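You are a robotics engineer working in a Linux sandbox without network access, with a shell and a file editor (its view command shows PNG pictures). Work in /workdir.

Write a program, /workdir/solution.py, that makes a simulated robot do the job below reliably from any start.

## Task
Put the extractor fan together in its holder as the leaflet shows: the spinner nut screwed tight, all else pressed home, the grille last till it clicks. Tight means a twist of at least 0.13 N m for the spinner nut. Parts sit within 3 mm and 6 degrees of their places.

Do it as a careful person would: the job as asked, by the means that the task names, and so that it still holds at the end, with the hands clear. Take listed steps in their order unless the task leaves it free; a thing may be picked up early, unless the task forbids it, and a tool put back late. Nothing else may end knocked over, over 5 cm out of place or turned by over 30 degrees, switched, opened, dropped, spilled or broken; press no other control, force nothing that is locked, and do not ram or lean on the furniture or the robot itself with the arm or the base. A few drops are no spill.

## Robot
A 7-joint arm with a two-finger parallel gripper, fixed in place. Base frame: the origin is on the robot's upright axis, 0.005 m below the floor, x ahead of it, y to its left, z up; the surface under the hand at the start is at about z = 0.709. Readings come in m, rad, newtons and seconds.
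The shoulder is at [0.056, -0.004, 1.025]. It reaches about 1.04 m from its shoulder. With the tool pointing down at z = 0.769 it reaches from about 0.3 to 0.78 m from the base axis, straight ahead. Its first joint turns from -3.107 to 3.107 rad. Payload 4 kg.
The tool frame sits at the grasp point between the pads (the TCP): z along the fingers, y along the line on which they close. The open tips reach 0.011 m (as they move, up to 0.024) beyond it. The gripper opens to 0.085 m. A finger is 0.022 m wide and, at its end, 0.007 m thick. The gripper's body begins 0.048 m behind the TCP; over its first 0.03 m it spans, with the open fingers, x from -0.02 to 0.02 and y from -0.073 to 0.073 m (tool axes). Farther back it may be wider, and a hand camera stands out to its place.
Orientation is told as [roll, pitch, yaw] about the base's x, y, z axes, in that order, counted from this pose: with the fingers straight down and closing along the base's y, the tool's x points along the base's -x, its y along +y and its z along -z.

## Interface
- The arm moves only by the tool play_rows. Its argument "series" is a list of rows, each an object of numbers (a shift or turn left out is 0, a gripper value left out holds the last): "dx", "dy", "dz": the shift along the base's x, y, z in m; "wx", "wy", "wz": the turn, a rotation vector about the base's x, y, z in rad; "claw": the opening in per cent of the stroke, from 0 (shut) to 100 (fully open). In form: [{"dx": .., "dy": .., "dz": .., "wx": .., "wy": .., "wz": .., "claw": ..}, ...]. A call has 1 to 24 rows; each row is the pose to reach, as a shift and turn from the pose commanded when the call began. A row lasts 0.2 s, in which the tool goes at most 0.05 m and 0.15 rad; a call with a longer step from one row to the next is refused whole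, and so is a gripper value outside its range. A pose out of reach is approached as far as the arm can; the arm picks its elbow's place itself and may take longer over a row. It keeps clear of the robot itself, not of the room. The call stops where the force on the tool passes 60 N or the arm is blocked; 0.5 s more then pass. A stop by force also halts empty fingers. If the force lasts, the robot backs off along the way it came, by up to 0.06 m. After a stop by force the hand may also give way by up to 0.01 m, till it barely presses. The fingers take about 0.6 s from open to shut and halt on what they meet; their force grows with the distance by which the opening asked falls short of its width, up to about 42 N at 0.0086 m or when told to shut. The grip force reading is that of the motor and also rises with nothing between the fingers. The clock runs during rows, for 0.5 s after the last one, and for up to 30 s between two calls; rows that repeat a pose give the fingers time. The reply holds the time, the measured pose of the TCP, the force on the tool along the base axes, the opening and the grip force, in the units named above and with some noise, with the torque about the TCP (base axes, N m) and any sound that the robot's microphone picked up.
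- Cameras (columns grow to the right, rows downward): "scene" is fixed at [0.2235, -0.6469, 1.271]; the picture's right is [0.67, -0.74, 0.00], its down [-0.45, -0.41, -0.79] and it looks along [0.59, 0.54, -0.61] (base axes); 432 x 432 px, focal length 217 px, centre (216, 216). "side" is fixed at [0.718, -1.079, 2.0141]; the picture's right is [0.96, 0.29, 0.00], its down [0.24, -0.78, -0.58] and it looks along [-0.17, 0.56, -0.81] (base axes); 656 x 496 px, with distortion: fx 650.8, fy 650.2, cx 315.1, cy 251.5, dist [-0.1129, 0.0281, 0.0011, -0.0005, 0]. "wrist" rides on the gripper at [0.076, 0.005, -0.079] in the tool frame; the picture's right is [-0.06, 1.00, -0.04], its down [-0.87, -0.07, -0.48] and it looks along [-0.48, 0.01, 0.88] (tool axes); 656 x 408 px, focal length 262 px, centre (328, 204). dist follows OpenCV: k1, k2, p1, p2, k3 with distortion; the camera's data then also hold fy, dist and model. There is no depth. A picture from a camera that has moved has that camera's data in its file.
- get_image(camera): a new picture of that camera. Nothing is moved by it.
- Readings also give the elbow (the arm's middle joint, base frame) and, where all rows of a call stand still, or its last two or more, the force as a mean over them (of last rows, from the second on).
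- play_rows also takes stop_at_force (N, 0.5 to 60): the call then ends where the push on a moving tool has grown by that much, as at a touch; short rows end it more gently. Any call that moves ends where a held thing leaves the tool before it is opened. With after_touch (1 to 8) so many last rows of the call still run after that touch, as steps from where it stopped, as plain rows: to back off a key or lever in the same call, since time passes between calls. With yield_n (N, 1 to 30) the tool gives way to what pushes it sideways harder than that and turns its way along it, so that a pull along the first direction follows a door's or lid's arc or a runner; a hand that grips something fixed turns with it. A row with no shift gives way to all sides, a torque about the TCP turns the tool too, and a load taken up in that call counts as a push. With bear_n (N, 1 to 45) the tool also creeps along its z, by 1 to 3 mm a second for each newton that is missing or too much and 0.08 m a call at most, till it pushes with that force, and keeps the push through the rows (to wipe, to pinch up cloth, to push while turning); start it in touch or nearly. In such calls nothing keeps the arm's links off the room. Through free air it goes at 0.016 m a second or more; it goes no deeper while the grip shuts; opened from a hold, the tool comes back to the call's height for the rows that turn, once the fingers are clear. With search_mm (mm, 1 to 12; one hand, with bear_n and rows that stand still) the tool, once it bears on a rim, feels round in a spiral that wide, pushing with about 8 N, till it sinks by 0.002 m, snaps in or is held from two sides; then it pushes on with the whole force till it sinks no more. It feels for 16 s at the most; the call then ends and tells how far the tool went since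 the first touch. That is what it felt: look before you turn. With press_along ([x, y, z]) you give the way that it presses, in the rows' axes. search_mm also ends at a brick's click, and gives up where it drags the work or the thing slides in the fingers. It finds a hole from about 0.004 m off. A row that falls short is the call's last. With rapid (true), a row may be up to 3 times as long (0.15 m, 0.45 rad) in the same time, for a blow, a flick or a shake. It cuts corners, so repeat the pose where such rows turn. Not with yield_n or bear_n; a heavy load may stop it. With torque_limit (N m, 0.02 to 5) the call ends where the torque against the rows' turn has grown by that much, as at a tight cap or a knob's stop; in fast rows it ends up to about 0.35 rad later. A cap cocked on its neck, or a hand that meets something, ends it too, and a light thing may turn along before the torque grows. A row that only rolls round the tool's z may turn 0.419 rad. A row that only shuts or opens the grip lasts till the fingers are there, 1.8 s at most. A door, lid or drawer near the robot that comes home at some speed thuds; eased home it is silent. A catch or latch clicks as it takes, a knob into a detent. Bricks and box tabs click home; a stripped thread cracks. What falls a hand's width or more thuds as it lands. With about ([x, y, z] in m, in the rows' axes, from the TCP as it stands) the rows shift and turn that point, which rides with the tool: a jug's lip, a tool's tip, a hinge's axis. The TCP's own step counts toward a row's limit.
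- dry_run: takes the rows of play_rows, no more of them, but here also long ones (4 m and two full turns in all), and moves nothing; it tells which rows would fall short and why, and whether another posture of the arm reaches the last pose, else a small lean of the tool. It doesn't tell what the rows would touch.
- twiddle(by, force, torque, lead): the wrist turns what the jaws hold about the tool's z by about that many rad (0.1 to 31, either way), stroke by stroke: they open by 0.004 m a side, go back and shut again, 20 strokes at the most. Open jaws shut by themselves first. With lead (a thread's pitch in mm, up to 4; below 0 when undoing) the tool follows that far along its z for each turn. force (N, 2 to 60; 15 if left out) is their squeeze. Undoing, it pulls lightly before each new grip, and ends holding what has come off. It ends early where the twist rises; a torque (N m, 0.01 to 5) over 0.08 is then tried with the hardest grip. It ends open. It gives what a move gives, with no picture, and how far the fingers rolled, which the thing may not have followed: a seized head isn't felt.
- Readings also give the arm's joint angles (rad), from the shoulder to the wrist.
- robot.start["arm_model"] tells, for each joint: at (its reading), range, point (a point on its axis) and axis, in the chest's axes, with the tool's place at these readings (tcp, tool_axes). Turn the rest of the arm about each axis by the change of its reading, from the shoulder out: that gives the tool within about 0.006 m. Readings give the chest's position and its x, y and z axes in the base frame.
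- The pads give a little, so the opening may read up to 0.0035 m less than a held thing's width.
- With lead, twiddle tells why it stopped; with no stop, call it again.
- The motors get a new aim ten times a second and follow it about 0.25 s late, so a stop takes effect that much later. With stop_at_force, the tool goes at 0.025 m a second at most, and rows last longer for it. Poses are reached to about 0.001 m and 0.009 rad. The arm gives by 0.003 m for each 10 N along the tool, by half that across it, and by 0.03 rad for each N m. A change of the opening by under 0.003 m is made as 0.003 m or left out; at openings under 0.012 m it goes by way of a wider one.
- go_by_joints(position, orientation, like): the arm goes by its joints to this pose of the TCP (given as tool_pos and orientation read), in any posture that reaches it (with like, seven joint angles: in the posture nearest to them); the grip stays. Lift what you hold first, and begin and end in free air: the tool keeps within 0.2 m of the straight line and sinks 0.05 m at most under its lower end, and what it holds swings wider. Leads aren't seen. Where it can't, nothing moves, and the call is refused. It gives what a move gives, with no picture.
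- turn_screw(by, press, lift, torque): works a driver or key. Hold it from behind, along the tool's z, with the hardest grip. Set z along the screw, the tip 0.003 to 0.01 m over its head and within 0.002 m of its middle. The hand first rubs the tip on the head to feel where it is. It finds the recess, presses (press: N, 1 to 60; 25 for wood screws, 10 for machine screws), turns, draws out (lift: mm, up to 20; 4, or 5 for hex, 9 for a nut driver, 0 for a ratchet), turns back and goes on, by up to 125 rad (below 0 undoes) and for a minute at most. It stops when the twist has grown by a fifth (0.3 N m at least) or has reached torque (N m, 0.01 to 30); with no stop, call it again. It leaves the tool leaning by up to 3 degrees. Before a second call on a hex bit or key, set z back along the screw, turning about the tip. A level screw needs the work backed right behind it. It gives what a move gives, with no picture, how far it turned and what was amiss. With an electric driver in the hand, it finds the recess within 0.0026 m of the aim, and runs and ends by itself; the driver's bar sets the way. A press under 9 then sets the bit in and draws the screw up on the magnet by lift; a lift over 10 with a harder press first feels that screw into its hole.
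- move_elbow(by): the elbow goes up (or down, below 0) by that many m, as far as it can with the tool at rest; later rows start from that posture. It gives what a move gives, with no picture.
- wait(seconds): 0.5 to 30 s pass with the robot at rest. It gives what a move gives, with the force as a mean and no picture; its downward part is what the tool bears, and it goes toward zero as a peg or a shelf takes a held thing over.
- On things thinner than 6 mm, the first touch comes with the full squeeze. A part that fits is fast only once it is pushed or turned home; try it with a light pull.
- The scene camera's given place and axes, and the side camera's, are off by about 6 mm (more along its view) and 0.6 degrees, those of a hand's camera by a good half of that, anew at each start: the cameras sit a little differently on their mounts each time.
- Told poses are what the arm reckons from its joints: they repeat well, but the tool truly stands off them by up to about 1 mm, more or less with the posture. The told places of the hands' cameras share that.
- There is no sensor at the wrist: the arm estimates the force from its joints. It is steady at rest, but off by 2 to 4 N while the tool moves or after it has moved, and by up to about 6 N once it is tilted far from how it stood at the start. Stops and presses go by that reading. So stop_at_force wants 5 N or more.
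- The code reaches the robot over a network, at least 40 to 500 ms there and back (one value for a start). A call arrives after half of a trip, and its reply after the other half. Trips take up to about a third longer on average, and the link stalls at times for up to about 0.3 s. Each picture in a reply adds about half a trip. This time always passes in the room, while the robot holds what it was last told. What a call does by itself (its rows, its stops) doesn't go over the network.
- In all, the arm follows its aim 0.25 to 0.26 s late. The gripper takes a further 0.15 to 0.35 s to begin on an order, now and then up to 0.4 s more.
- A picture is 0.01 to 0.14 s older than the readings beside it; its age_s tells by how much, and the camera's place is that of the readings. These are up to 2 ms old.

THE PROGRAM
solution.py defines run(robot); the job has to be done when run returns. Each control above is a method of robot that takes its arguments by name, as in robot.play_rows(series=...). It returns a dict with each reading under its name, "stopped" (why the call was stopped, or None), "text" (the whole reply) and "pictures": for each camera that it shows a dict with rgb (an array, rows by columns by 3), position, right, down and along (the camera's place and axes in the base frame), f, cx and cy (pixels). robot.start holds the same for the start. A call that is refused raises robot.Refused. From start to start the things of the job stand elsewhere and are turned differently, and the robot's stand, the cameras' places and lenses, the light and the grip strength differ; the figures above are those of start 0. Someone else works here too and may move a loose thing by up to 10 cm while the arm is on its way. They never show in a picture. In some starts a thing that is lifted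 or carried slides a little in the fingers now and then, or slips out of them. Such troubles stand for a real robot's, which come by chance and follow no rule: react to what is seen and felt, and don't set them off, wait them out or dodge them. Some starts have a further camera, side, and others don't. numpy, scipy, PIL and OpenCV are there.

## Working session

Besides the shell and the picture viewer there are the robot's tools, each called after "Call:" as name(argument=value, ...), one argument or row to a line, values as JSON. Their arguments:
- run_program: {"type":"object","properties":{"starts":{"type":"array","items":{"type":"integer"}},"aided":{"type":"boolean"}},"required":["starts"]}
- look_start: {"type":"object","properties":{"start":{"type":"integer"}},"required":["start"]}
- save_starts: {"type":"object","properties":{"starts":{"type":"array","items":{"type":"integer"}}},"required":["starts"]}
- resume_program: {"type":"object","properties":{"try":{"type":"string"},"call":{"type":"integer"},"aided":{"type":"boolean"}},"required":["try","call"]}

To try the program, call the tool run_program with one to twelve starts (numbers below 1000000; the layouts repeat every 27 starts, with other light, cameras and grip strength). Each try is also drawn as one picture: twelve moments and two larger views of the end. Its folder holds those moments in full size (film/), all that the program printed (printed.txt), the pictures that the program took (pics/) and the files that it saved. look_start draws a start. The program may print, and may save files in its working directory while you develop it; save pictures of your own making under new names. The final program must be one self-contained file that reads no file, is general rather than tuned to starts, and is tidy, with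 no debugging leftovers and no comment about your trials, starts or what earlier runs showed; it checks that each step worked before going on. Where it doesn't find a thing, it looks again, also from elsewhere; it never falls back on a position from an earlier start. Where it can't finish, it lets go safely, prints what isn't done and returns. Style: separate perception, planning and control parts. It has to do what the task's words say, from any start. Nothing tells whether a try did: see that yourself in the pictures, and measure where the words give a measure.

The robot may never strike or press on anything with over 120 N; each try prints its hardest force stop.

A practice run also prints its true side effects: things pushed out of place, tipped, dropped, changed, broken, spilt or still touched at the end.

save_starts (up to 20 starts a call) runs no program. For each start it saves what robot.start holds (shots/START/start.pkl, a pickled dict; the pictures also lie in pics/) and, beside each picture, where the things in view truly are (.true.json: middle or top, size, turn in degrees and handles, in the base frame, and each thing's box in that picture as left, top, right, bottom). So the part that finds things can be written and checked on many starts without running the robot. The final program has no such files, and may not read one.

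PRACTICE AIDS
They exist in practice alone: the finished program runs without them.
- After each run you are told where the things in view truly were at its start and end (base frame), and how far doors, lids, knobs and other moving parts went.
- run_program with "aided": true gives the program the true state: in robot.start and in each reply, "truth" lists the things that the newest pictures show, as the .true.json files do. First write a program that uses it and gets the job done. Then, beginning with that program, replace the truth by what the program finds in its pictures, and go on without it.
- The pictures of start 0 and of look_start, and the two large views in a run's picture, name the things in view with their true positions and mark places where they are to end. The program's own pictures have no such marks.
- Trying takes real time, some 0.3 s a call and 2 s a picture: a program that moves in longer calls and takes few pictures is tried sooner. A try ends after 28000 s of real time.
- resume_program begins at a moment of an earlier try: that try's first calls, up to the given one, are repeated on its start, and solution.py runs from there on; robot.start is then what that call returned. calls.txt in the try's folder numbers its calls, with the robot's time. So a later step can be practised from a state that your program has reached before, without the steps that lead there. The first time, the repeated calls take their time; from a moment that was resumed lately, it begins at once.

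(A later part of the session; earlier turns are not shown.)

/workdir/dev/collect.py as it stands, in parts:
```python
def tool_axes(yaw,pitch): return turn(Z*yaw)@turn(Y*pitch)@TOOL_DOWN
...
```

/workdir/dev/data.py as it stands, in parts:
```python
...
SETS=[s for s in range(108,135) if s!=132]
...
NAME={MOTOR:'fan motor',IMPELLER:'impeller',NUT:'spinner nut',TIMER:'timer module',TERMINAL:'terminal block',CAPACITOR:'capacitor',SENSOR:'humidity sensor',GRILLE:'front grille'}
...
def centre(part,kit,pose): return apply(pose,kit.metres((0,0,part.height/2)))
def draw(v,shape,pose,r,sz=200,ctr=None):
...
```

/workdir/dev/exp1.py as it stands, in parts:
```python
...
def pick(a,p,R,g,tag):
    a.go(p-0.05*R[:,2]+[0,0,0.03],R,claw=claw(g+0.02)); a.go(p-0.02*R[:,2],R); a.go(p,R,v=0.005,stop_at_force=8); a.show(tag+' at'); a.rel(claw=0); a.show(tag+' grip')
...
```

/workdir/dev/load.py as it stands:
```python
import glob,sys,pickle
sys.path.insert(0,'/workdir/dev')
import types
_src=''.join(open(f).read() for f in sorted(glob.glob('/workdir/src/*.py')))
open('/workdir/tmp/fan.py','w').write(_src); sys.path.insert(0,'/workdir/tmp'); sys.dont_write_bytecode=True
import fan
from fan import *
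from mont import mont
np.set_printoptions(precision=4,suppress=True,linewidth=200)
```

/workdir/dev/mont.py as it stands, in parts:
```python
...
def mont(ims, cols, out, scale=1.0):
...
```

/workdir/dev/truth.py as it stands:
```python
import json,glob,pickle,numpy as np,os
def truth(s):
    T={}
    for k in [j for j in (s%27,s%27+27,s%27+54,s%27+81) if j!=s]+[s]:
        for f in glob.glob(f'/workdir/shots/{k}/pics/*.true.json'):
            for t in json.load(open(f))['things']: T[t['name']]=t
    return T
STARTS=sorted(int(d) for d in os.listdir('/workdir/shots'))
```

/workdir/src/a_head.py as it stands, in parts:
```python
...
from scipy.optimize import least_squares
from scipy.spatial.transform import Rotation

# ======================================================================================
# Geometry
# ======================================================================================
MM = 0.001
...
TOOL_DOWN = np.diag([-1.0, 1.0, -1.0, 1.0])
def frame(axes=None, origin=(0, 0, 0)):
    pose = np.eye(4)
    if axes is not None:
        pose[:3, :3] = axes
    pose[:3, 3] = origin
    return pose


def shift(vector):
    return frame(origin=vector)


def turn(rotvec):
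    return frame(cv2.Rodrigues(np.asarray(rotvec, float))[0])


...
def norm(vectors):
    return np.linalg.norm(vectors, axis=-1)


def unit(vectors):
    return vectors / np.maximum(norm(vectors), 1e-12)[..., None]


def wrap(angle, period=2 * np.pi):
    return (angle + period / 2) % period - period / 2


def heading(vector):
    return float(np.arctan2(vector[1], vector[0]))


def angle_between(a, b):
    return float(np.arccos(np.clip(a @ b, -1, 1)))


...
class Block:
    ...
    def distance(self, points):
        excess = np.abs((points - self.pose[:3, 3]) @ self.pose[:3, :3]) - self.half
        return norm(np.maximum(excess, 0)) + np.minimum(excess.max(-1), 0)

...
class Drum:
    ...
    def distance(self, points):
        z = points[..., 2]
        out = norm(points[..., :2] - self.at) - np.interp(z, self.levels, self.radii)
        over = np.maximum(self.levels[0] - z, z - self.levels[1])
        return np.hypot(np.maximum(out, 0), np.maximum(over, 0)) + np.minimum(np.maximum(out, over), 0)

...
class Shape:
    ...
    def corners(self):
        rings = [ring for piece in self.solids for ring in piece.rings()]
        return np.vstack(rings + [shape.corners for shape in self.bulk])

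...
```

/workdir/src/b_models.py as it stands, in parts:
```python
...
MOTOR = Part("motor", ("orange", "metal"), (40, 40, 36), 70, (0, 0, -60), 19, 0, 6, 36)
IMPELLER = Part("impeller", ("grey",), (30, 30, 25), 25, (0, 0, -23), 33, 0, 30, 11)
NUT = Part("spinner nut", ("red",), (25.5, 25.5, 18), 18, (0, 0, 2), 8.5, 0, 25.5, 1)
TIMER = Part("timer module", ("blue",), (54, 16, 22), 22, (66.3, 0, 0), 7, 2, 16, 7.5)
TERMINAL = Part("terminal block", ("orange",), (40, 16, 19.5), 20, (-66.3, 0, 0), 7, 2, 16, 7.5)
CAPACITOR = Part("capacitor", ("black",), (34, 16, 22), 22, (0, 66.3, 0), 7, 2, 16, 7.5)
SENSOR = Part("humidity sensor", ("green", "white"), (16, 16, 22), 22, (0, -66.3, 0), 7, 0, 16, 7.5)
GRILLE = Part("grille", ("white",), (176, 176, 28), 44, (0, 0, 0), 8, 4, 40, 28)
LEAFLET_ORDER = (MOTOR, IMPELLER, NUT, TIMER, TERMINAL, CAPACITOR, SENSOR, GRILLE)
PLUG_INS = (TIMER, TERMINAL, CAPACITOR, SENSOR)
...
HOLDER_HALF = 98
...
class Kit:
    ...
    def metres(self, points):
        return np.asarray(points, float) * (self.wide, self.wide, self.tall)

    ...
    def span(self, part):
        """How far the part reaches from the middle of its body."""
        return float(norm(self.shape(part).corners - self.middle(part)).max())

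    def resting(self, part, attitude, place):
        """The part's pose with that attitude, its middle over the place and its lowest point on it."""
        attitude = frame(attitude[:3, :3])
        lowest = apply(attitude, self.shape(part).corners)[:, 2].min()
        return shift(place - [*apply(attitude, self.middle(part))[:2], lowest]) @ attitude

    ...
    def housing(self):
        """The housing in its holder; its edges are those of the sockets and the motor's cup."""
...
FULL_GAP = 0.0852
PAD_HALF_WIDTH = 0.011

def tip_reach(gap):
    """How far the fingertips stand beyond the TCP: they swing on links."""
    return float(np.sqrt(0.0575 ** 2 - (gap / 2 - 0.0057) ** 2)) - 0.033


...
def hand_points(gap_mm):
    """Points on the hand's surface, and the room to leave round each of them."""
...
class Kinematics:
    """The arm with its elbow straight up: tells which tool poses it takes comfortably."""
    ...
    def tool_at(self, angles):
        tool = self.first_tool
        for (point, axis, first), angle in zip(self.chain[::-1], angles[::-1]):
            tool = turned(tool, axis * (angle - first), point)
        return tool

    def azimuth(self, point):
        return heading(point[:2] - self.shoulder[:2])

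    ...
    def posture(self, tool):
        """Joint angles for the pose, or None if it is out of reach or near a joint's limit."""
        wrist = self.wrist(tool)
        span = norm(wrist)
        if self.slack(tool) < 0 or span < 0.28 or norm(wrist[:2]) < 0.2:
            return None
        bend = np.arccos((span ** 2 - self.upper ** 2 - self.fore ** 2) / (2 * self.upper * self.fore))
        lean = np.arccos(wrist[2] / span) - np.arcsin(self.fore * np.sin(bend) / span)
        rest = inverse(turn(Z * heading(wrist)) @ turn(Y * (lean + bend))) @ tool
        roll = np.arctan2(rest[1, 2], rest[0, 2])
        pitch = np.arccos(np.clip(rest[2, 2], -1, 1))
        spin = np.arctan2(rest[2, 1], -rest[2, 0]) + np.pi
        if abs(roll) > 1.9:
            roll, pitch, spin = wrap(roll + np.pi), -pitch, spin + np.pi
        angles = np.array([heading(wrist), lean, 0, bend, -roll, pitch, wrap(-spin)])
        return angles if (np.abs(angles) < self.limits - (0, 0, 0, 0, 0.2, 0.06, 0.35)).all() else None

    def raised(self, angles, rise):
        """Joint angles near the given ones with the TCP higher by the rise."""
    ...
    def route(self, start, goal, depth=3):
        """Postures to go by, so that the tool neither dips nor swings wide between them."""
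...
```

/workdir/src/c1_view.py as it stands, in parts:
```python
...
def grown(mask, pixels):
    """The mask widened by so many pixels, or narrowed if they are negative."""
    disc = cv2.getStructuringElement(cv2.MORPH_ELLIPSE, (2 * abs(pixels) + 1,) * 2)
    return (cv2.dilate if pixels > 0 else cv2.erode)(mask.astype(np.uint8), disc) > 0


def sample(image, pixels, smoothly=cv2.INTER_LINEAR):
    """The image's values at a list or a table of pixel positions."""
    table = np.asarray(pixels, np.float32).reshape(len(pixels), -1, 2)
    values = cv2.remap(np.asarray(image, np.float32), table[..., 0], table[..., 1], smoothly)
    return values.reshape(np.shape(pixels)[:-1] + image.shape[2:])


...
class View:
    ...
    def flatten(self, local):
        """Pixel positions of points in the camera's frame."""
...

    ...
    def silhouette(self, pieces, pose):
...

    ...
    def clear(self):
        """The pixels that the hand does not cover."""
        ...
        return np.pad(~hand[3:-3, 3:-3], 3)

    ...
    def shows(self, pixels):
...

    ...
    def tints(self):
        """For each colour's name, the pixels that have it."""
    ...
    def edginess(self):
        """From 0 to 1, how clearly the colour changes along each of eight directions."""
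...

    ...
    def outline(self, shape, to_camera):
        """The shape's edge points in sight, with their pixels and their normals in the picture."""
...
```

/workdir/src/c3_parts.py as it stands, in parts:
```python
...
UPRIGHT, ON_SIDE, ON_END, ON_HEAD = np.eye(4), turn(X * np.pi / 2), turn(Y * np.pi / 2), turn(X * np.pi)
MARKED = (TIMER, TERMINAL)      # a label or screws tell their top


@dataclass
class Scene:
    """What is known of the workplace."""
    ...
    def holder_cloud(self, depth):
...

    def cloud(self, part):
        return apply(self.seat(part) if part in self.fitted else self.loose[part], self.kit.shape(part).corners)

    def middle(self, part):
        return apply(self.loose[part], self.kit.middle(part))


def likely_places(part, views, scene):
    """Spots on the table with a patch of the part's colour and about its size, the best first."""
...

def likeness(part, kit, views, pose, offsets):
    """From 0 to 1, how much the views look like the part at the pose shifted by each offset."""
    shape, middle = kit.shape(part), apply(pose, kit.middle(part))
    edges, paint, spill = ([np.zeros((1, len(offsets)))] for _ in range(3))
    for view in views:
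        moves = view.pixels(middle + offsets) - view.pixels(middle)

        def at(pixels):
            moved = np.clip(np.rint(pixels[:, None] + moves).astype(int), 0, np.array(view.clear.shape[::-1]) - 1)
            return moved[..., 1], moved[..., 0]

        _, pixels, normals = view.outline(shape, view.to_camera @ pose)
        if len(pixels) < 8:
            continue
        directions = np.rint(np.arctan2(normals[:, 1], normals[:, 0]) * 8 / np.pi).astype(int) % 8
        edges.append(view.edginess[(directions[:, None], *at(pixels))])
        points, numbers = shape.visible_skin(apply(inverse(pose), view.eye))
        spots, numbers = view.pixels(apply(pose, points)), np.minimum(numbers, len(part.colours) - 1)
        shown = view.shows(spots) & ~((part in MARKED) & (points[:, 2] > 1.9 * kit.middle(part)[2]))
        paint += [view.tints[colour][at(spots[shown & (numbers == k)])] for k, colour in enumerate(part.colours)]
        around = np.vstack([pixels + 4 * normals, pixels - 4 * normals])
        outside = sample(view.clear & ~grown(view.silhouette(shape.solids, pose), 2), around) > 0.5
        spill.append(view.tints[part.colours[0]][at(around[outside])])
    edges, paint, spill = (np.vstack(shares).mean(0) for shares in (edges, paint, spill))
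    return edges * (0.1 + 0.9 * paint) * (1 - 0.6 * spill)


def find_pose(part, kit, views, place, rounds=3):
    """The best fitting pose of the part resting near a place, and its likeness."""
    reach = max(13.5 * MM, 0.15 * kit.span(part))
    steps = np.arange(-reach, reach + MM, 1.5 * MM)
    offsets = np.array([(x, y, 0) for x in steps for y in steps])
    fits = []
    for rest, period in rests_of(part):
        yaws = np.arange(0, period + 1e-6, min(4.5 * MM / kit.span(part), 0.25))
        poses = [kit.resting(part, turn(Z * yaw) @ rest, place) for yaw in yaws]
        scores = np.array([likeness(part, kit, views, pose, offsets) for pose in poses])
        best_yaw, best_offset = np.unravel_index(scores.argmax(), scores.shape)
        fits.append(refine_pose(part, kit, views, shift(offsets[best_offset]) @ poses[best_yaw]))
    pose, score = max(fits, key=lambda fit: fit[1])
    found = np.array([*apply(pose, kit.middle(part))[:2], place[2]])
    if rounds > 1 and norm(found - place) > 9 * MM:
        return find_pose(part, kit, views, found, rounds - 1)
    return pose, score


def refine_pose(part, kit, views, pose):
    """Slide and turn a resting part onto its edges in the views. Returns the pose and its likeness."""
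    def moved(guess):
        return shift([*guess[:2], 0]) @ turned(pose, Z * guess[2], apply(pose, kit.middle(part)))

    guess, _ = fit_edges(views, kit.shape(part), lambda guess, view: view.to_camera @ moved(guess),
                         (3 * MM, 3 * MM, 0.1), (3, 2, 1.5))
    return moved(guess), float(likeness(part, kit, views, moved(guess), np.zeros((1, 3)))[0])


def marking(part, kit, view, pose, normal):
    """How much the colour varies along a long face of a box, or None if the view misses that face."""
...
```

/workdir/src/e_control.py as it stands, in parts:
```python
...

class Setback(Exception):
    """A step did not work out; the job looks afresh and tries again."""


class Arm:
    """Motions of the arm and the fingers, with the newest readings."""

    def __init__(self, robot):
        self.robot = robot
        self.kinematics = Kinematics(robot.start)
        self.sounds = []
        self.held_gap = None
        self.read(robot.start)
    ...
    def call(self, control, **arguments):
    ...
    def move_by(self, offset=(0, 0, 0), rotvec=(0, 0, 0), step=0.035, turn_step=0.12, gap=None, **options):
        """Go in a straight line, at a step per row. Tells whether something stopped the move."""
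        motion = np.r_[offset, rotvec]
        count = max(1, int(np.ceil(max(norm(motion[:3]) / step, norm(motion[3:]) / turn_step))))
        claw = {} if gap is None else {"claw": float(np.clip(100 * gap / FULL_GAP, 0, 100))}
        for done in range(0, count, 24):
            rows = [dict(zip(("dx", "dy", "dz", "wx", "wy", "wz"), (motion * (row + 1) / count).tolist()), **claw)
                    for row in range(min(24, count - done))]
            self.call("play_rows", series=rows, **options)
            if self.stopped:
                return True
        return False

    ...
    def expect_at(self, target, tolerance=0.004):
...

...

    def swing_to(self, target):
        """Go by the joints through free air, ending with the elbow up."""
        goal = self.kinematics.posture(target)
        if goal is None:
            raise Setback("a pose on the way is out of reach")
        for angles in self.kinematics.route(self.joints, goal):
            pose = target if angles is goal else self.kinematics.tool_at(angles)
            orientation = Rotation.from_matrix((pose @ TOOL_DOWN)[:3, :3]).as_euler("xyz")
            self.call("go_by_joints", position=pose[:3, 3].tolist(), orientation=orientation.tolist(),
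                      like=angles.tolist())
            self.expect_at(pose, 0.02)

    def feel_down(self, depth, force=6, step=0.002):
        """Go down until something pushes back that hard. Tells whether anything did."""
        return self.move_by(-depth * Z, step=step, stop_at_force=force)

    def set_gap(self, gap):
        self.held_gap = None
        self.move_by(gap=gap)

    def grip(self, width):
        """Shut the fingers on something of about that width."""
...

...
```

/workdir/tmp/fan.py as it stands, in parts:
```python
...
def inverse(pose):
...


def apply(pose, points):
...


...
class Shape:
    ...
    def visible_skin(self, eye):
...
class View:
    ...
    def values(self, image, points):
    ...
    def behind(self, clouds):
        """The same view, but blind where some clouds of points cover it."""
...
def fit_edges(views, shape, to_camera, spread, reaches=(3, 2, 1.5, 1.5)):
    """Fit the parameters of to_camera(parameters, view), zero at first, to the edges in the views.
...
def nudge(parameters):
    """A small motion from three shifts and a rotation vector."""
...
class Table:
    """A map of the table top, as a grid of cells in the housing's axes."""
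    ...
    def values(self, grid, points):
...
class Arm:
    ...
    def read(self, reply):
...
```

```bash
cd /workdir && python3 - <<'E'
p='/workdir/src/c3_parts.py'; s=open(p).read()
a=s.index("def likeness"); b=s.index("def find_pose")
s=s[:a]+'''def likeness(part, kit, views, pose, offsets=np.zeros((1, 3))):
    """From 0 to 1, how much the views look like the part at the pose shifted by each offset."""
    shape = kit.shape(part)
    edges, paint, spill = ([np.zeros((1, len(offsets)))] for _ in range(3))
    for view in views:
        to_camera = view.to_camera @ pose

        def at(points, aside=0):
            moved = view.flatten(apply(to_camera, points)[:, None] + offsets @ view.camera[:3, :3]) + aside
            moved = np.clip(np.rint(moved), 0, np.array(view.clear.shape[::-1]) - 1).astype(int)
            return moved[..., 1], moved[..., 0]

        points, pixels, normals = view.outline(shape, to_camera)
        if len(points) < 8:
            continue
        directions = np.rint(np.arctan2(normals[:, 1], normals[:, 0]) * 8 / np.pi).astype(int) % 8
        edges.append(view.edginess[(directions[:, None], *at(points))])
        beside = view.clear & ~grown(view.silhouette(shape.solids, pose), 2)
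        for aside in (4 * normals, -4 * normals):
            outside = sample(beside, pixels + aside) > 0.5
            spill.append(view.tints[part.colours[0]][at(points[outside], aside[outside, None])])
        points, numbers = shape.visible_skin(inverse(to_camera)[:3, 3])
        plain = (part not in MARKED) | (points[:, 2] < 1.9 * kit.middle(part)[2])
        shown = plain & view.shows(view.pixels(apply(pose, points)))
        for number, colour in enumerate(part.colours):
            paint.append(view.tints[colour][at(points[shown & (np.minimum(numbers, len(part.colours) - 1) == number)])])
    edges, paint, spill = (np.vstack(shares).mean(0) for shares in (edges, paint, spill))
    return edges * (0.1 + 0.9 * paint) * (1 - 0.6 * spill)


'''+s[b:]
s=s.replace("moved(guess), np.zeros((1, 3)))[0]","moved(guess))[0]").replace("0.15 * kit.span","0.2 * kit.span")
open(p,'w').write(s)
p='/workdir/src/c1_view.py'; s=open(p).read()
s=s.replace('''    table = np.asarray(pixels''','''    if len(pixels) == 0:
        return np.zeros((0, *image.shape[2:]))
    table = np.asarray(pixels''')
open(p,'w').write(s)
E
cd dev && python3 t_parts.py | grep -v 's $' | grep -v ^top; sed -n 1,12p exp2.py | cut -c1-220;  grep -n -i "nut" exp1.py | cut -c1-420
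```

```text
113 8s capac r2 e0.3 s0.37
117 8s capac r3 e0.7 s0.54
118 7s grill r0 e2.1 s0.56
119 8s termi r0 e1.4 s0.69 TILT
121 6s timer r0 e2.0 s0.60 | spinn r0 e2.1 s0.66
122 7s termi r0 e2.0 s0.53 TILT | spinn r0 e1.9 s0.61
motor err [0.8 1.5 1.7] score [0.41 0.44 0.51]
impeller err [0.8 1.3 1.6] score [0.49 0.51 0.54]
spinner nut err [0.9 1.4 2.1] score [0.52 0.56 0.64]
timer module err [0.9 1.5 2. ] score [0.38 0.4  0.61]
terminal block err [0.9 1.4 2. ] score [0.53 0.63 0.68]
capacitor err [0.7 1.2 1.8] score [0.32 0.36 0.53]
humidity sensor err [0.9 1.3 1.6] score [0.45 0.49 0.55]
grille err [0.9 1.6 2.1] score [0.48 0.53 0.56]
def nut2(a):
    a.go([0.6183,-0.1912,0.7675],down(-0.525),fine=1)
    for i in range(3):
        d=a.take(a.r.twiddle(by=25,force=20,torque=0.2,lead=1.25)); a.show('twiddle'); a.truth('nut'); print({k:v for k,v in d.items() if k not in('text','truth')} if d['stopped'] else '')
        if d['stopped']: break
    a.go(a.p,down(2.0)); a.rel(claw=0); a.show('grip')
    for i in range(5): a.rel(dw=[0,0,-0.02]); a.show('turn')
    a.rel(dw=[0,0,-0.3],w=0.03,torque_limit=0.25); a.show('turn'); a.truth('nut')
    a.rel(claw=50); a.rel([0,0,0.08])
def seat(a,name,p,R,xy,g,offs,rim=0.0073):
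    c=H+Rz(HY)@np.r_[xy,0]*S*1e-3
    a.rel([0,0,0.14]); a.go([c[0],c[1],a.p[2]],R); z=p[2]-ZT+H[2]
31:def nut(a):
32:    R=down(D(120)); a.go([0.553,-0.4265,0.85],R); p=np.array([0.553,-0.4265,ZT+0.003+tip(0.028)]); pick(a,p,R,0.028,'nut'); a.truth('nut',tag='held')
33:    a.rel([0,0,0.14]); a.go([H[0],H[1],a.p[2]],R); a.go([H[0],H[1],p[2]-ZT+H[2]+0.025],R,fine=1); a.show('over'); a.truth('nut',tag='over')
35:    still(a,bear_n=10,search_mm=3); a.show('search'); a.truth('nut')
37:        a.take(a.r.twiddle(by=25,force=20,torque=0.2,lead=1.0)); a.show('twiddle'); a.truth('nut')
38:    a.rel(claw=50); a.show('open'); a.rel([0,0,0.08]); a.truth('nut',tag='seated')
42:        motor(a); impeller(a); nut(a)
```

```bash
cd /workdir && python3 - <<'E'
p='/workdir/src/c3_parts.py'; s=open(p).read()
s=s.replace('''MARKED = (TIMER, TERMINAL)      # a label or screws tell their top
''','''MARKED = (TIMER, TERMINAL)      # a label or screws tell their top
SEARCH_ORDER = (GRILLE, IMPELLER, TIMER, TERMINAL, NUT, MOTOR, CAPACITOR, SENSOR)
FAIR_LIKENESS = 0.25
''')
s=s.replace('''    def cloud(self, part):
        return apply(self.seat(part) if part in self.fitted else self.loose[part], self.kit.shape(part).corners)

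    def middle(self, part):
        return apply(self.loose[part], self.kit.middle(part))
''','''    def poses(self):
        return {**self.loose, **{part: self.seat(part) for part in self.fitted}}

    def cloud(self, part):
        return apply(self.poses()[part], self.kit.shape(part).corners)

    def place(self, part, pose):
        """The spot on the table under the part's middle."""
        return np.array([*apply(pose, self.kit.middle(part))[:2], self.table.level])
''')
s+='''def search_part(part, views, scene, expected=None):
    """The pose of a loose part anywhere in the views, or None. The expected place is tried first."""
    best, best_score = None, FAIR_LIKENESS
    for place in itertools.chain([] if expected is None else [expected], likely_places(part, views, scene)[:6]):
        showing = [view.behind([scene.holder_cloud(0)]) for view in views if view.shows(view.pixels([place]))[0]]
        nearest = sorted(showing, key=lambda view: norm(view.eye - place))[:3]
        pose, score = find_pose(part, scene.kit, nearest, place)
        if score > best_score:
            best, best_score = pose, score
        if best_score > 0.42:
            break
    return best


def marked_face(part, kit, views, pose):
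    """The clearest marking on a box's long faces: its strength, and that face's normal in the box."""
    faces = [(0.0, -Z)]
    for normal in (Y, -Y, Z, -Z):
        strengths = [mark for view in views if (mark := marking(part, kit, view, pose, normal)) is not None]
        faces += [(np.mean(strengths), normal)] if strengths else []
    return max(faces, key=lambda face: face[0])


def right_way_up(part, scene, views, pose):
    """The box's pose with z out of its marked face; that is the hidden one if none shows a marking."""
    strength, normal = marked_face(part, scene.kit, views, pose)
    if strength < 0.065:
        normal = min((Y, -Y, Z, -Z), key=lambda face: pose[2, :3] @ face)
    attitude = pose @ frame(np.c_[X, np.cross(normal, X), normal])
    return refine_pose(part, scene.kit, views, scene.kit.resting(part, attitude, scene.place(part, pose)))[0]


def track_held(part, kit, view, held, on_table=False):
    """The pose in the tool frame of a part that may have slid between the pads, and its likeness."""
    pivot = shift((tip_reach(view.gap) - 0.006) * Z)

    def slid(motion, pose):
        return pivot @ nudge(motion) @ inverse(pivot) @ pose

    def refined(pose):
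        spread = [2 * MM, 0.1 * MM, 0.01 * MM if on_table else 0.3 * MM,
                  0.001, 0.001 if on_table else 0.01, 0.02 if part in (GRILLE, IMPELLER) else 0.001]
        motion, _ = fit_edges([view], kit.shape(part), lambda guess, _: view.to_camera @ view.tool @ slid(guess, pose), spread)
        return slid(motion, pose), float(likeness(part, kit, [view], view.tool @ slid(motion, pose))[0])

    unmoved = refined(held)
    if on_table:
        return unmoved
    slides = np.array([(x, 0, z) for x in np.arange(-9, 9.1) for z in np.arange(-3, 12.1)]) * MM
    poses = [slid([0, 0, 0, 0, pitch, 0], held) for pitch in np.arange(-0.42, 0.43, 0.06)]
    scores = np.array([likeness(part, kit, [view], view.tool @ pose, slides @ view.tool[:3, :3].T) for pose in poses])
    best_pitch, best_slide = np.unravel_index(scores.argmax(), scores.shape)
    moved = refined(shift(slides[best_slide]) @ poses[best_pitch])
    return moved if moved[1] > 1.15 * unmoved[1] else unmoved


def track_housing(scene, view, covers=()):
    """The housing's pose by a view; it has some play in its holder."""
    view = view.behind([*covers, *(scene.cloud(part) for part in scene.fitted)])

    def moved(guess):
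        return scene.housing @ shift([*guess[:2], 0]) @ turn(Z * guess[2])

    guess, support = fit_edges([view], scene.kit.housing, lambda guess, _: view.to_camera @ moved(guess), (0.3 * MM, 0.3 * MM, 0.003))
    return moved(guess) if support > 0.45 else scene.housing


'''
open(p,'w').write(s)
p='/workdir/src/b_models.py'; s=open(p).read()
s=s.replace('''        return angles if (np.abs(angles) <''','''        return angles if abs(pitch) > 0.2 and (np.abs(angles) <''')
s=s.replace('''def tip_reach(gap):''','''def tool_axes(yaw, pitch=0.0):
    """The tool pointing down, then pitched about its closing axis; the camera is opposite the yaw."""
    return turn(Z * yaw) @ turn(Y * pitch) @ TOOL_DOWN


def tip_reach(gap):''')
open(p,'w').write(s)
E
cat > src/d_planning.py <<'E'
# ======================================================================================
# Planning
# ======================================================================================

SIGHT = np.array([-np.sin(0.35), 0, np.cos(0.35)])      # from the camera past the fingertips, in tool axes
HOVER = 0.055


@dataclass
class Move:
    """Take a part with the tool at the hold (in the part's frame) and bring it to the target pose."""
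    hold: np.ndarray
    width: float
    opening: float
    target: np.ndarray
    mounts: bool = False


def lifted(pose, rise):
    return shift(rise * Z) @ pose


def flips_needed(pose):
    return round(angle_between(pose[:3, 2], Z) / (np.pi / 2))


class Planner:
    """Chooses poses for looking, gripping and putting down that are in reach and touch nothing."""

    def __init__(self, kinematics, scene, eye):
        self.kinematics, self.scene, self.eye = kinematics, scene, eye
        self.map_backdrop()

    def map_backdrop(self):
        """Take whatever large thing hides the table behind the holder, like the leaflet, as a steep slope."""
        scene, table = self.scene, self.scene.table
        blind = ~table.bare & (apply(inverse(table.frame), table.cells)[..., 1] > HOLDER_HALF * scene.kit.wide)
        if GRILLE in scene.loose:
            blind &= scene.kit.shape(GRILLE).distance(apply(inverse(scene.loose[GRILLE]), table.cells)) > 0.012
        blind = grown(grown(blind, -9), 10)
        self.backdrop = np.minimum(2.2 * table.CELL * np.cumsum(blind, 0), 0.42) * blind

    @property
    def travel_level(self):
        """The height over which nothing stands but the backdrop."""
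        return self.scene.housing[2, 3] + 22 * self.scene.kit.tall + 0.018

    def clearance(self, points, poses):
        """Each point's distance, up to 3 cm, from table, backdrop, housing and parts at the poses."""
        scene = self.scene
        room = np.minimum(points[:, 2] - scene.table.level - scene.table.values(self.backdrop, points), 0.03)
        things = [(scene.kit.housing, scene.housing)] + [(scene.kit.shape(part), poses[part]) for part in poses]
        for shape, pose in things:
            local = (points - pose[:3, 3]) @ pose[:3, :3]
            near = ((local > shape.corners.min(0) - 0.03) & (local < shape.corners.max(0) + 0.03)).all(1)
            if near.any():
                room[near] = np.minimum(room[near], shape.distance(local[near]))
        return room

    def hand_fits(self, tool, gap, poses, margin=0.0):
        points, room = hand_points(round(gap / MM))
        return bool((self.clearance(apply(tool, points), poses) > room + margin).all())

    def reaches(self, tool, rise):
        return all(self.kinematics.posture(lifted(tool, height)) is not None for height in (0, rise))

    def way(self, joints, goal, gap, load=None):
        """Postures that lead from the joint angles to the goal pose, with the hand and its load clear."""
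        end, poses = self.kinematics.posture(goal), self.scene.poses()
        if end is None:
            raise Setback("a pose is out of reach")

        def room(angles):
            points = hand_points(round(gap / MM))[0]
            points = points if load is None else np.vstack([points, load])
            return self.clearance(apply(self.kinematics.tool_at(angles), points), poses).min()

        needed, ways = min(0.015, room(joints) - 0.003, room(end) - 0.003), []
        for shares, rise in (((), 0), ((0.5,), 0.04), ((0, 1), 0.05), ((0, 0.5, 1), 0.1), ((0, 0.3, 0.7, 1), 0.17)):
            stops = [joints] + [self.kinematics.raised(joints + s * (end - joints), rise) for s in shares] + [end]
            postures = [angles for leg in zip(stops, stops[1:]) for angles in self.kinematics.route(*leg)]
            path = [angles for a, b in zip([joints] + postures, postures)
                    for angles in np.linspace(a, b, 3 + int(np.abs(b - a) @ (30, 30, 15, 20, 10, 10, 4)))]
            ways.append((min(map(room, path)), postures))
            if ways[-1][0] > needed:
                break
        return max(ways, key=lambda way: way[0])[1]

    def viewpoint(self, target, direction, distance, joints, yaws=None):
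        """A tool pose from which the camera sees the target from about that direction and distance."""
        options = []
        for yaw, pitch in itertools.product(np.arange(24) * np.pi / 12 if yaws is None else yaws, np.arange(-0.5, 0.85, 0.1)):
            axes = tool_axes(yaw, pitch)
            sight, eye = axes[:3, :3] @ SIGHT, axes[:3, :3] @ self.eye
            lowest = apply(axes, hand_points(85)[0])[:, 2].min()
            length = max(distance, (self.travel_level - lowest + eye[2] - target[2]) / -sight[2])
            tool = shift(target - length * sight - eye) @ axes
            if (angles := self.kinematics.posture(tool)) is not None:
                cost = angle_between(sight, direction) + 0.04 * np.abs(angles - joints).sum() + length - distance
                options.append((cost, tool, target - np.outer(np.arange(0.02, 0.2, 0.01), sight)))
        for _, tool, ray in sorted(options, key=lambda option: option[0]):
            hidden = self.scene.kit.housing.distance(apply(inverse(self.scene.housing), ray)).min() < 0.01
            if not hidden and self.hand_fits(tool, FULL_GAP, self.scene.poses(), 0.008):
                return tool
        raise Setback("there is no way to look at it")

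    def next_move(self, part):
        """The first of the fewest moves that get a loose part into its seat."""
        for restagings in range(4):
            if move := self.first_move(part, self.scene.loose[part], restagings):
                return move
        raise Setback("there is no way to take it")

    def first_move(self, part, pose, restagings):
        if flips_needed(pose) > restagings:
            return None
        if restagings == 0:
            return self.mounting(part, pose)
        moves = itertools.islice(self.restagings(part, pose, flips_needed(pose) == restagings), 60)
        return next((move for move in moves if self.first_move(part, move.target, restagings - 1)), None)

    def opening(self, part, pose, hold, width, plays=(0.018, 0.011, 0.006)):
        """The widest gap at which the hand has room round the part at the pose, or None."""
        poses = {**self.scene.poses(), part: pose}
        gaps = (min(width + play, FULL_GAP) for play in plays)
        return next((gap for gap in gaps if self.hand_fits(pose @ hold, gap, poses)), None)

    def seats_well(self, part, seat, hold, width):
        rise = self.travel_level - seat[2, 3]
        return self.reaches(seat @ hold, rise) and self.opening(part, seat, hold, width, [0.007]) is not None

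    def mounting(self, part, pose):
        """The best move of an upright part to its seat: the hand straight down if it can, and turning little."""
        kit, options = self.scene.kit, []
        boxy = part.symmetry == 2
        turns = np.linspace(0, 2 * np.pi, part.symmetry or 12, endpoint=False)
        seats = [self.scene.seat(part) @ turn(Z * angle) for angle in turns]
        pitches = (0, 0.15, -0.15, 0.3, -0.3) if part in PLUG_INS else (0,)
        for step, pitch in itertools.product(range(0, 24, 6 if boxy else 1), pitches):
            lengthwise = boxy and step % 12 > 0
            width = (part.body[0] if lengthwise else part.hold_width) * kit.wide
            tips = part.hold_above * kit.tall + 2.2 * MM + PAD_HALF_WIDTH * abs(np.sin(pitch))
            hold = shift(tips * Z) @ tool_axes(step * np.pi / 12, pitch) @ shift(-tip_reach(width) * Z)
            for seat in seats:
                spins = [wrap(heading(tool[:, 0]) - self.kinematics.azimuth(tool[:, 3])) for tool in (pose @ hold, seat @ hold)]
                cost = 20 * abs(pitch) + 3 * lengthwise + 0.3 * abs(spins[0] - spins[1]) + 0.2 * abs(spins[1])
                options.append((cost, hold, width, seat))
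        for _, hold, width, seat in sorted(options, key=lambda option: option[0]):
            if self.reaches(pose @ hold, self.travel_level - pose[2, 3]):
                opening = self.opening(part, pose, hold, width)
                if opening and self.seats_well(part, seat, hold, width):
                    return Move(hold, width, opening, seat, mounts=True)
        return None

    def pinches(self, part, pose):
        """Level directions across which the fingers can close on the resting part, with its width there."""
        sizes = self.scene.kit.metres(part.body)
        if part.symmetry == 2:
            level = [k for k in range(3) if abs(pose[2, k]) < 0.5 and (k == 0 or flips_needed(pose) < 2)]
            return [(sign * pose[:3, k], sizes[k]) for k in level for sign in (1, -1)]
        if flips_needed(pose) == 1:
            return [(sign * unit(np.cross(pose[:3, 2], Z)), sizes[0]) for sign in (1, -1)]
        width = part.hold_width * self.scene.kit.wide if part is GRILLE else sizes[0]
        return [(turn(Z * k * np.pi / 6)[:3, 0], width) for k in range(12)]

    def hold_for(self, part, pose, axes, width, attitude):
        """The hold with those tool axes, as deep as the fingertips may go both now and in the new attitude."""
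        kit = self.scene.kit
        axes = pose[:3, :3].T @ axes[:3, :3]
        tips = kit.middle(part) + 0.007 * axes[:, 2]
        for up in (pose[2, :3], attitude[2, :3]):
            floor = part.hold_above * kit.tall if part in (IMPELLER, GRILLE) else (kit.shape(part).corners @ up).min()
            least = floor + 2 * MM + PAD_HALF_WIDTH * abs(axes[:, 0] @ up) + (width / 2 + 0.013) * abs(axes[:, 1] @ up)
            tips = tips + up * max(0.0, least - tips @ up)
        return frame(axes, tips - tip_reach(width) * axes[:, 2])

    def restagings(self, part, pose, flipping):
        """Moves that put the part on a free spot, if flipping a quarter turn nearer to upright; the best first."""
        rolls = (0, 0.2, -0.2, 0.4, -0.4) if part is MOTOR and flips_needed(pose) == 1 else (0,)
        grips = []
        for (across, width), roll, side in itertools.product(self.pinches(part, pose), rolls, (1, -1)):
            attitude = turn(-side * flipping * across * np.pi / 2) @ pose
            if flips_needed(attitude) == flips_needed(pose) - flipping:
                for pitch in (0.48, 0.62, 0.95, 1.09) if flipping else (0, 0.2, 0.35, 0.5, 0.65, 0.8, 1.0):
                    axes = turn(roll * pose[:3, 2]) @ tool_axes(heading(across) - np.pi / 2, side * pitch)
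                    grips.append((pitch + 2 * abs(roll) + 4 * width, self.hold_for(part, pose, axes, width, attitude), width, attitude))
        for _, hold, width, attitude in sorted(grips, key=lambda grip: grip[0]):
            if self.reaches(pose @ hold, HOVER) and (opening := self.opening(part, pose, hold, width)):
                for target in itertools.islice(self.set_downs(part, attitude, hold, width, pose @ hold), 20):
                    yield Move(hold, width, opening, target)

    def free_spots(self, part, near):
        """Spots on the table in easy reach with room round them, the best first."""
        scene, table = self.scene, self.scene.table
        cells = table.cells[::5, ::5].reshape(-1, 3)
        inland = cv2.distanceTransform(np.uint8(table.top & (self.backdrop == 0)), cv2.DIST_L2, 3)
        things = [(scene.kit.housing, scene.housing)]
        things += [(scene.kit.shape(other), pose) for other, pose in scene.loose.items() if other is not part]
        room = np.min([shape.distance(apply(inverse(pose), cells + 0.008 * Z)) for shape, pose in things], 0)
        room = np.minimum(room, table.values(inland, cells) * table.CELL) - scene.kit.span(part)
        radius = norm(cells[:, :2] - self.kinematics.shoulder[:2])
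        costs = norm(cells[:, :2] - near[:2]) + 5 * np.maximum(0.06 - room, 0) + 3 * np.maximum(abs(radius - 0.5) - 0.1, 0)
        spots = []
        for index in np.argsort(costs):
            if room[index] > 0.012 and len(spots) < 8 and all(norm(cells[index] - spot) > 0.05 for spot in spots):
                spots.append(cells[index])
        return spots

    def set_downs(self, part, attitude, hold, width, tool):
        """Poses on the table in that attitude, but for the yaw, to which the part can go from the tool pose."""
        start = self.kinematics.posture(tool)
        for spot in self.free_spots(part, tool[:3, 3]):
            targets = [self.scene.kit.resting(part, turn(Z * k * np.pi / 6) @ attitude, spot) for k in range(12)]
            targets = [target for target in targets if self.reaches(target @ hold, HOVER)]
            if start is not None:
                targets.sort(key=lambda target: np.abs(self.kinematics.posture(target @ hold) - start).sum())
            yield from (target for target in targets if self.opening(part, target, hold, width, [0.014]))


E
python3 - <<'E'
p='/workdir/src/e_control.py'; s=open(p).read()
a=s.index('class Setback'); b=s.index('class Arm')
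sb=s[a:b]; s=s[:a]+s[b:]
a=s.index('    def swing_to'); b=s.index('    def feel_down')
s=s[:a]+'''    def swing(self, postures, target):
        """Go by the joints through the postures; the last of them is that of the target pose."""
        for angles in postures:
            pose = target if angles is postures[-1] else self.kinematics.tool_at(angles)
            orientation = Rotation.from_matrix((pose @ TOOL_DOWN)[:3, :3]).as_euler("xyz")
            self.call("go_by_joints", position=pose[:3, 3].tolist(), orientation=orientation.tolist(),
                      like=angles.tolist())
            self.expect_at(pose, 0.02)

'''+s[b:]
s=s.replace('''    def set_gap(''','''    def feel_round(self, push, radius_mm):
        """Bear down and feel round in a spiral for a hole."""
        unloaded = self.force
        self.call("play_rows", series=[{"dz": 0.0}] * 2, bear_n=push, search_mm=radius_mm)

    def ease_off(self, unloaded):
        """Give way to what pushes on the hand, until the force is near its unloaded reading."""
        for _ in range(5):
            push = self.force - unloaded
            if norm(push) < 5:
                return
            self.move_by(push * (0.15 * MM, 0.15 * MM, 0.35 * MM))

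    def set_gap(''').replace("        unloaded = self.force\n        self.call","        self.call")
open(p,'w').write(s)
p='/workdir/src/a_head.py'; s=open(p).read()
s=s.replace('''import Rotation

''','''import Rotation


'''+sb,1)
open(p,'w').write(s)
E
cat > dev/t_plan.py <<'E'
from data import *
for s in [int(a) for a in sys.argv[1:]] or SETS:
    D,T,H,kit,zt,V=scene(s); t0=time.time(); line=[]
    sc=Scene(kit,H,Table(H,zt,V[:11]))
    for p in SEARCH_ORDER:
        pose=search_part(p,V[:5],sc); c=np.array(T[NAME[p]]['centre'])
        e=99 if pose is None else norm(centre(p,kit,pose)-c)/MM
        if e>3: line.append('SURVEY %s %.0f'%(p.name[:5],e)); pose=find_pose(p,kit,[v for v in V if v.tag==NAME[p]],np.array([*c[:2],zt]))[0]
        sc.loose[p]=pose
    t1=time.time(); K=Kinematics(D['start']); pl=Planner(K,sc,apply(inverse(V[0].tool),V[0].eye))
    for p in LEAFLET_ORDER:
        keep=sc.loose[p]; txt=p.name[:3]
        for variant in range(2 if p in MARKED and flips_needed(keep) else 1):
            sc.loose[p]=kit.resting(p,turn(Z*np.pi*variant)@keep,sc.place(p,keep)); txt+=':'
            try:
                for i in range(5):
                    m=pl.next_move(p); pick=sc.loose[p]@m.hold; pit=round(np.degrees(angle_between(pick[:3,2],-Z)))
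                    if m.mounts: txt+='M'+(str(pit) if pit else '')+('L' if p.symmetry==2 and m.width>.025 else ''); break
                    txt+=('F' if flips_needed(m.target)<flips_needed(sc.loose[p]) else 'P')+(str(pit) if pit!=28 else ''); sc.loose[p]=m.target
            except Setback as e: txt+='FAIL'
        line.append(txt); del sc.loose[p]; sc.fitted.append(p)
    print(s,'%.0f+%.0fs'%(t1-t0,time.time()-t1),' '.join(l for l in line if l[3:] not in(':M',':FM',':FM:FM')))
E
cd dev && python3 t_plan.py
```

```text
108 11+0s SURVEY motor 30
109 25+1s SURVEY capac 3 SURVEY humid 3 tim:FM:P0FM ter:P0FM:FM
110 23+1s tim:P0FM:FM ter:P0F54M:FM hum:M9 gri:P11M
111 10+1s mot:F30M ter:P0FM:P0FM
112 34+1s mot:F30M tim:P0FM:P0F54M
113 17+1s SURVEY capac 8 tim:P0FM:FM ter:P11FM:P11FM
114 18+1s imp:P20M tim:FAIL:FAIL ter:FM:P11FM cap:M9L
115 19+2s mot:FAIL tim:FM:P0FM
116 10+1s imp:P0M tim:P0FM:F36M ter:P0FM:FM cap:M17L
117 15+0s SURVEY capac 817 mot:F30M
118 40+0s SURVEY grill 3 SURVEY termi 4 SURVEY humid 3 tim:P0FM:FM gri:P11M
119 14+0s SURVEY capac 10 ter:M17L cap:P29M
120 28+1s mot:P16F30M imp:P29M tim:FM:P0FM ter:FM:P0FM cap:M9L
121 25+1s tim:P0FM:P0FM
122 10+0s ter:M9
123 10+0s spi:P11M tim:F54M:FM
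124 9+1s imp:P0M tim:P0FM:FM ter:P0FM:P0FM
125 10+0s mot:F30M tim:P0FM:F54M
126 23+1s mot:P25F30M ter:P29F54M:P29FM cap:M9L
127 8+0s mot:F30M
128 6+0s 
129 13+0s ter:FM9:P11F62M9 cap:M9
130 13+1s SURVEY timer 4 mot:P0F35M tim:P0FM:P0FM ter:P0FM:FM cap:M17
131 10+2s spi:P11M tim:P0FM:FM ter:FM:P0FM hum:M9
133 11+0s SURVEY motor 29 mot:P11F30M spi:P11M tim:P0FM:F54M
134 12+1s mot:F30M ter:P0FM:FM
```

```bash
cd /workdir/dev && python3 - <<'E'
from data import *
ims=[]
for s,p in ((114,TIMER),(115,MOTOR)):
    D,T,H,kit,zt,V=scene(s)
    vs=[v for v in V if v.tag==NAME[p]]; c=np.array(T[NAME[p]]['centre']); pose=find_pose(p,kit,vs,np.array([*c[:2],zt]))[0]
    ims+=[draw(v,kit.shape(p),pose,.1,300) for v in vs]; print(s,(inverse(H)@pose)[:3],kit)
for s in (117,113):
    D,T,H,kit,zt,V=scene(s); c=np.array(T['capacitor']['centre'])
    for v in V[1:3]:
        ims.append(draw(v,kit.shape(SENSOR),shift(c+9),.08,300,c)); w=copy(v); w.picture=dict(rgb=np.uint8(np.dstack([v.tints['black'],v.tints['table'],v.tints['grey']])*200)); ims.append(draw(w,kit.shape(SENSOR),shift(c+9),.08,300,c))
    print(find_pose(CAPACITOR,kit,V[1:4],np.array([*c[:2],zt]))[1])
mont(ims,6,'../tmp/a.png',.9)
E
```

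```text
114 [[-0.5248 -0.      0.8512  0.1008]
 [ 0.8512 -0.      0.5248  0.0928]
 [ 0.      1.      0.     -0.0538]] Kit(wide=np.float64(0.0009097537057637755), tall=np.float64(0.0009368678777262843))
115 [[-0.0509 -0.      0.9987  0.0419]
 [ 0.9987 -0.      0.0509 -0.1171]
 [ 0.      1.      0.     -0.045 ]] Kit(wide=np.float64(0.0009161747492837896), tall=np.float64(0.0009705950298544595))
0.17486202241411872
0.2785856955597705
```

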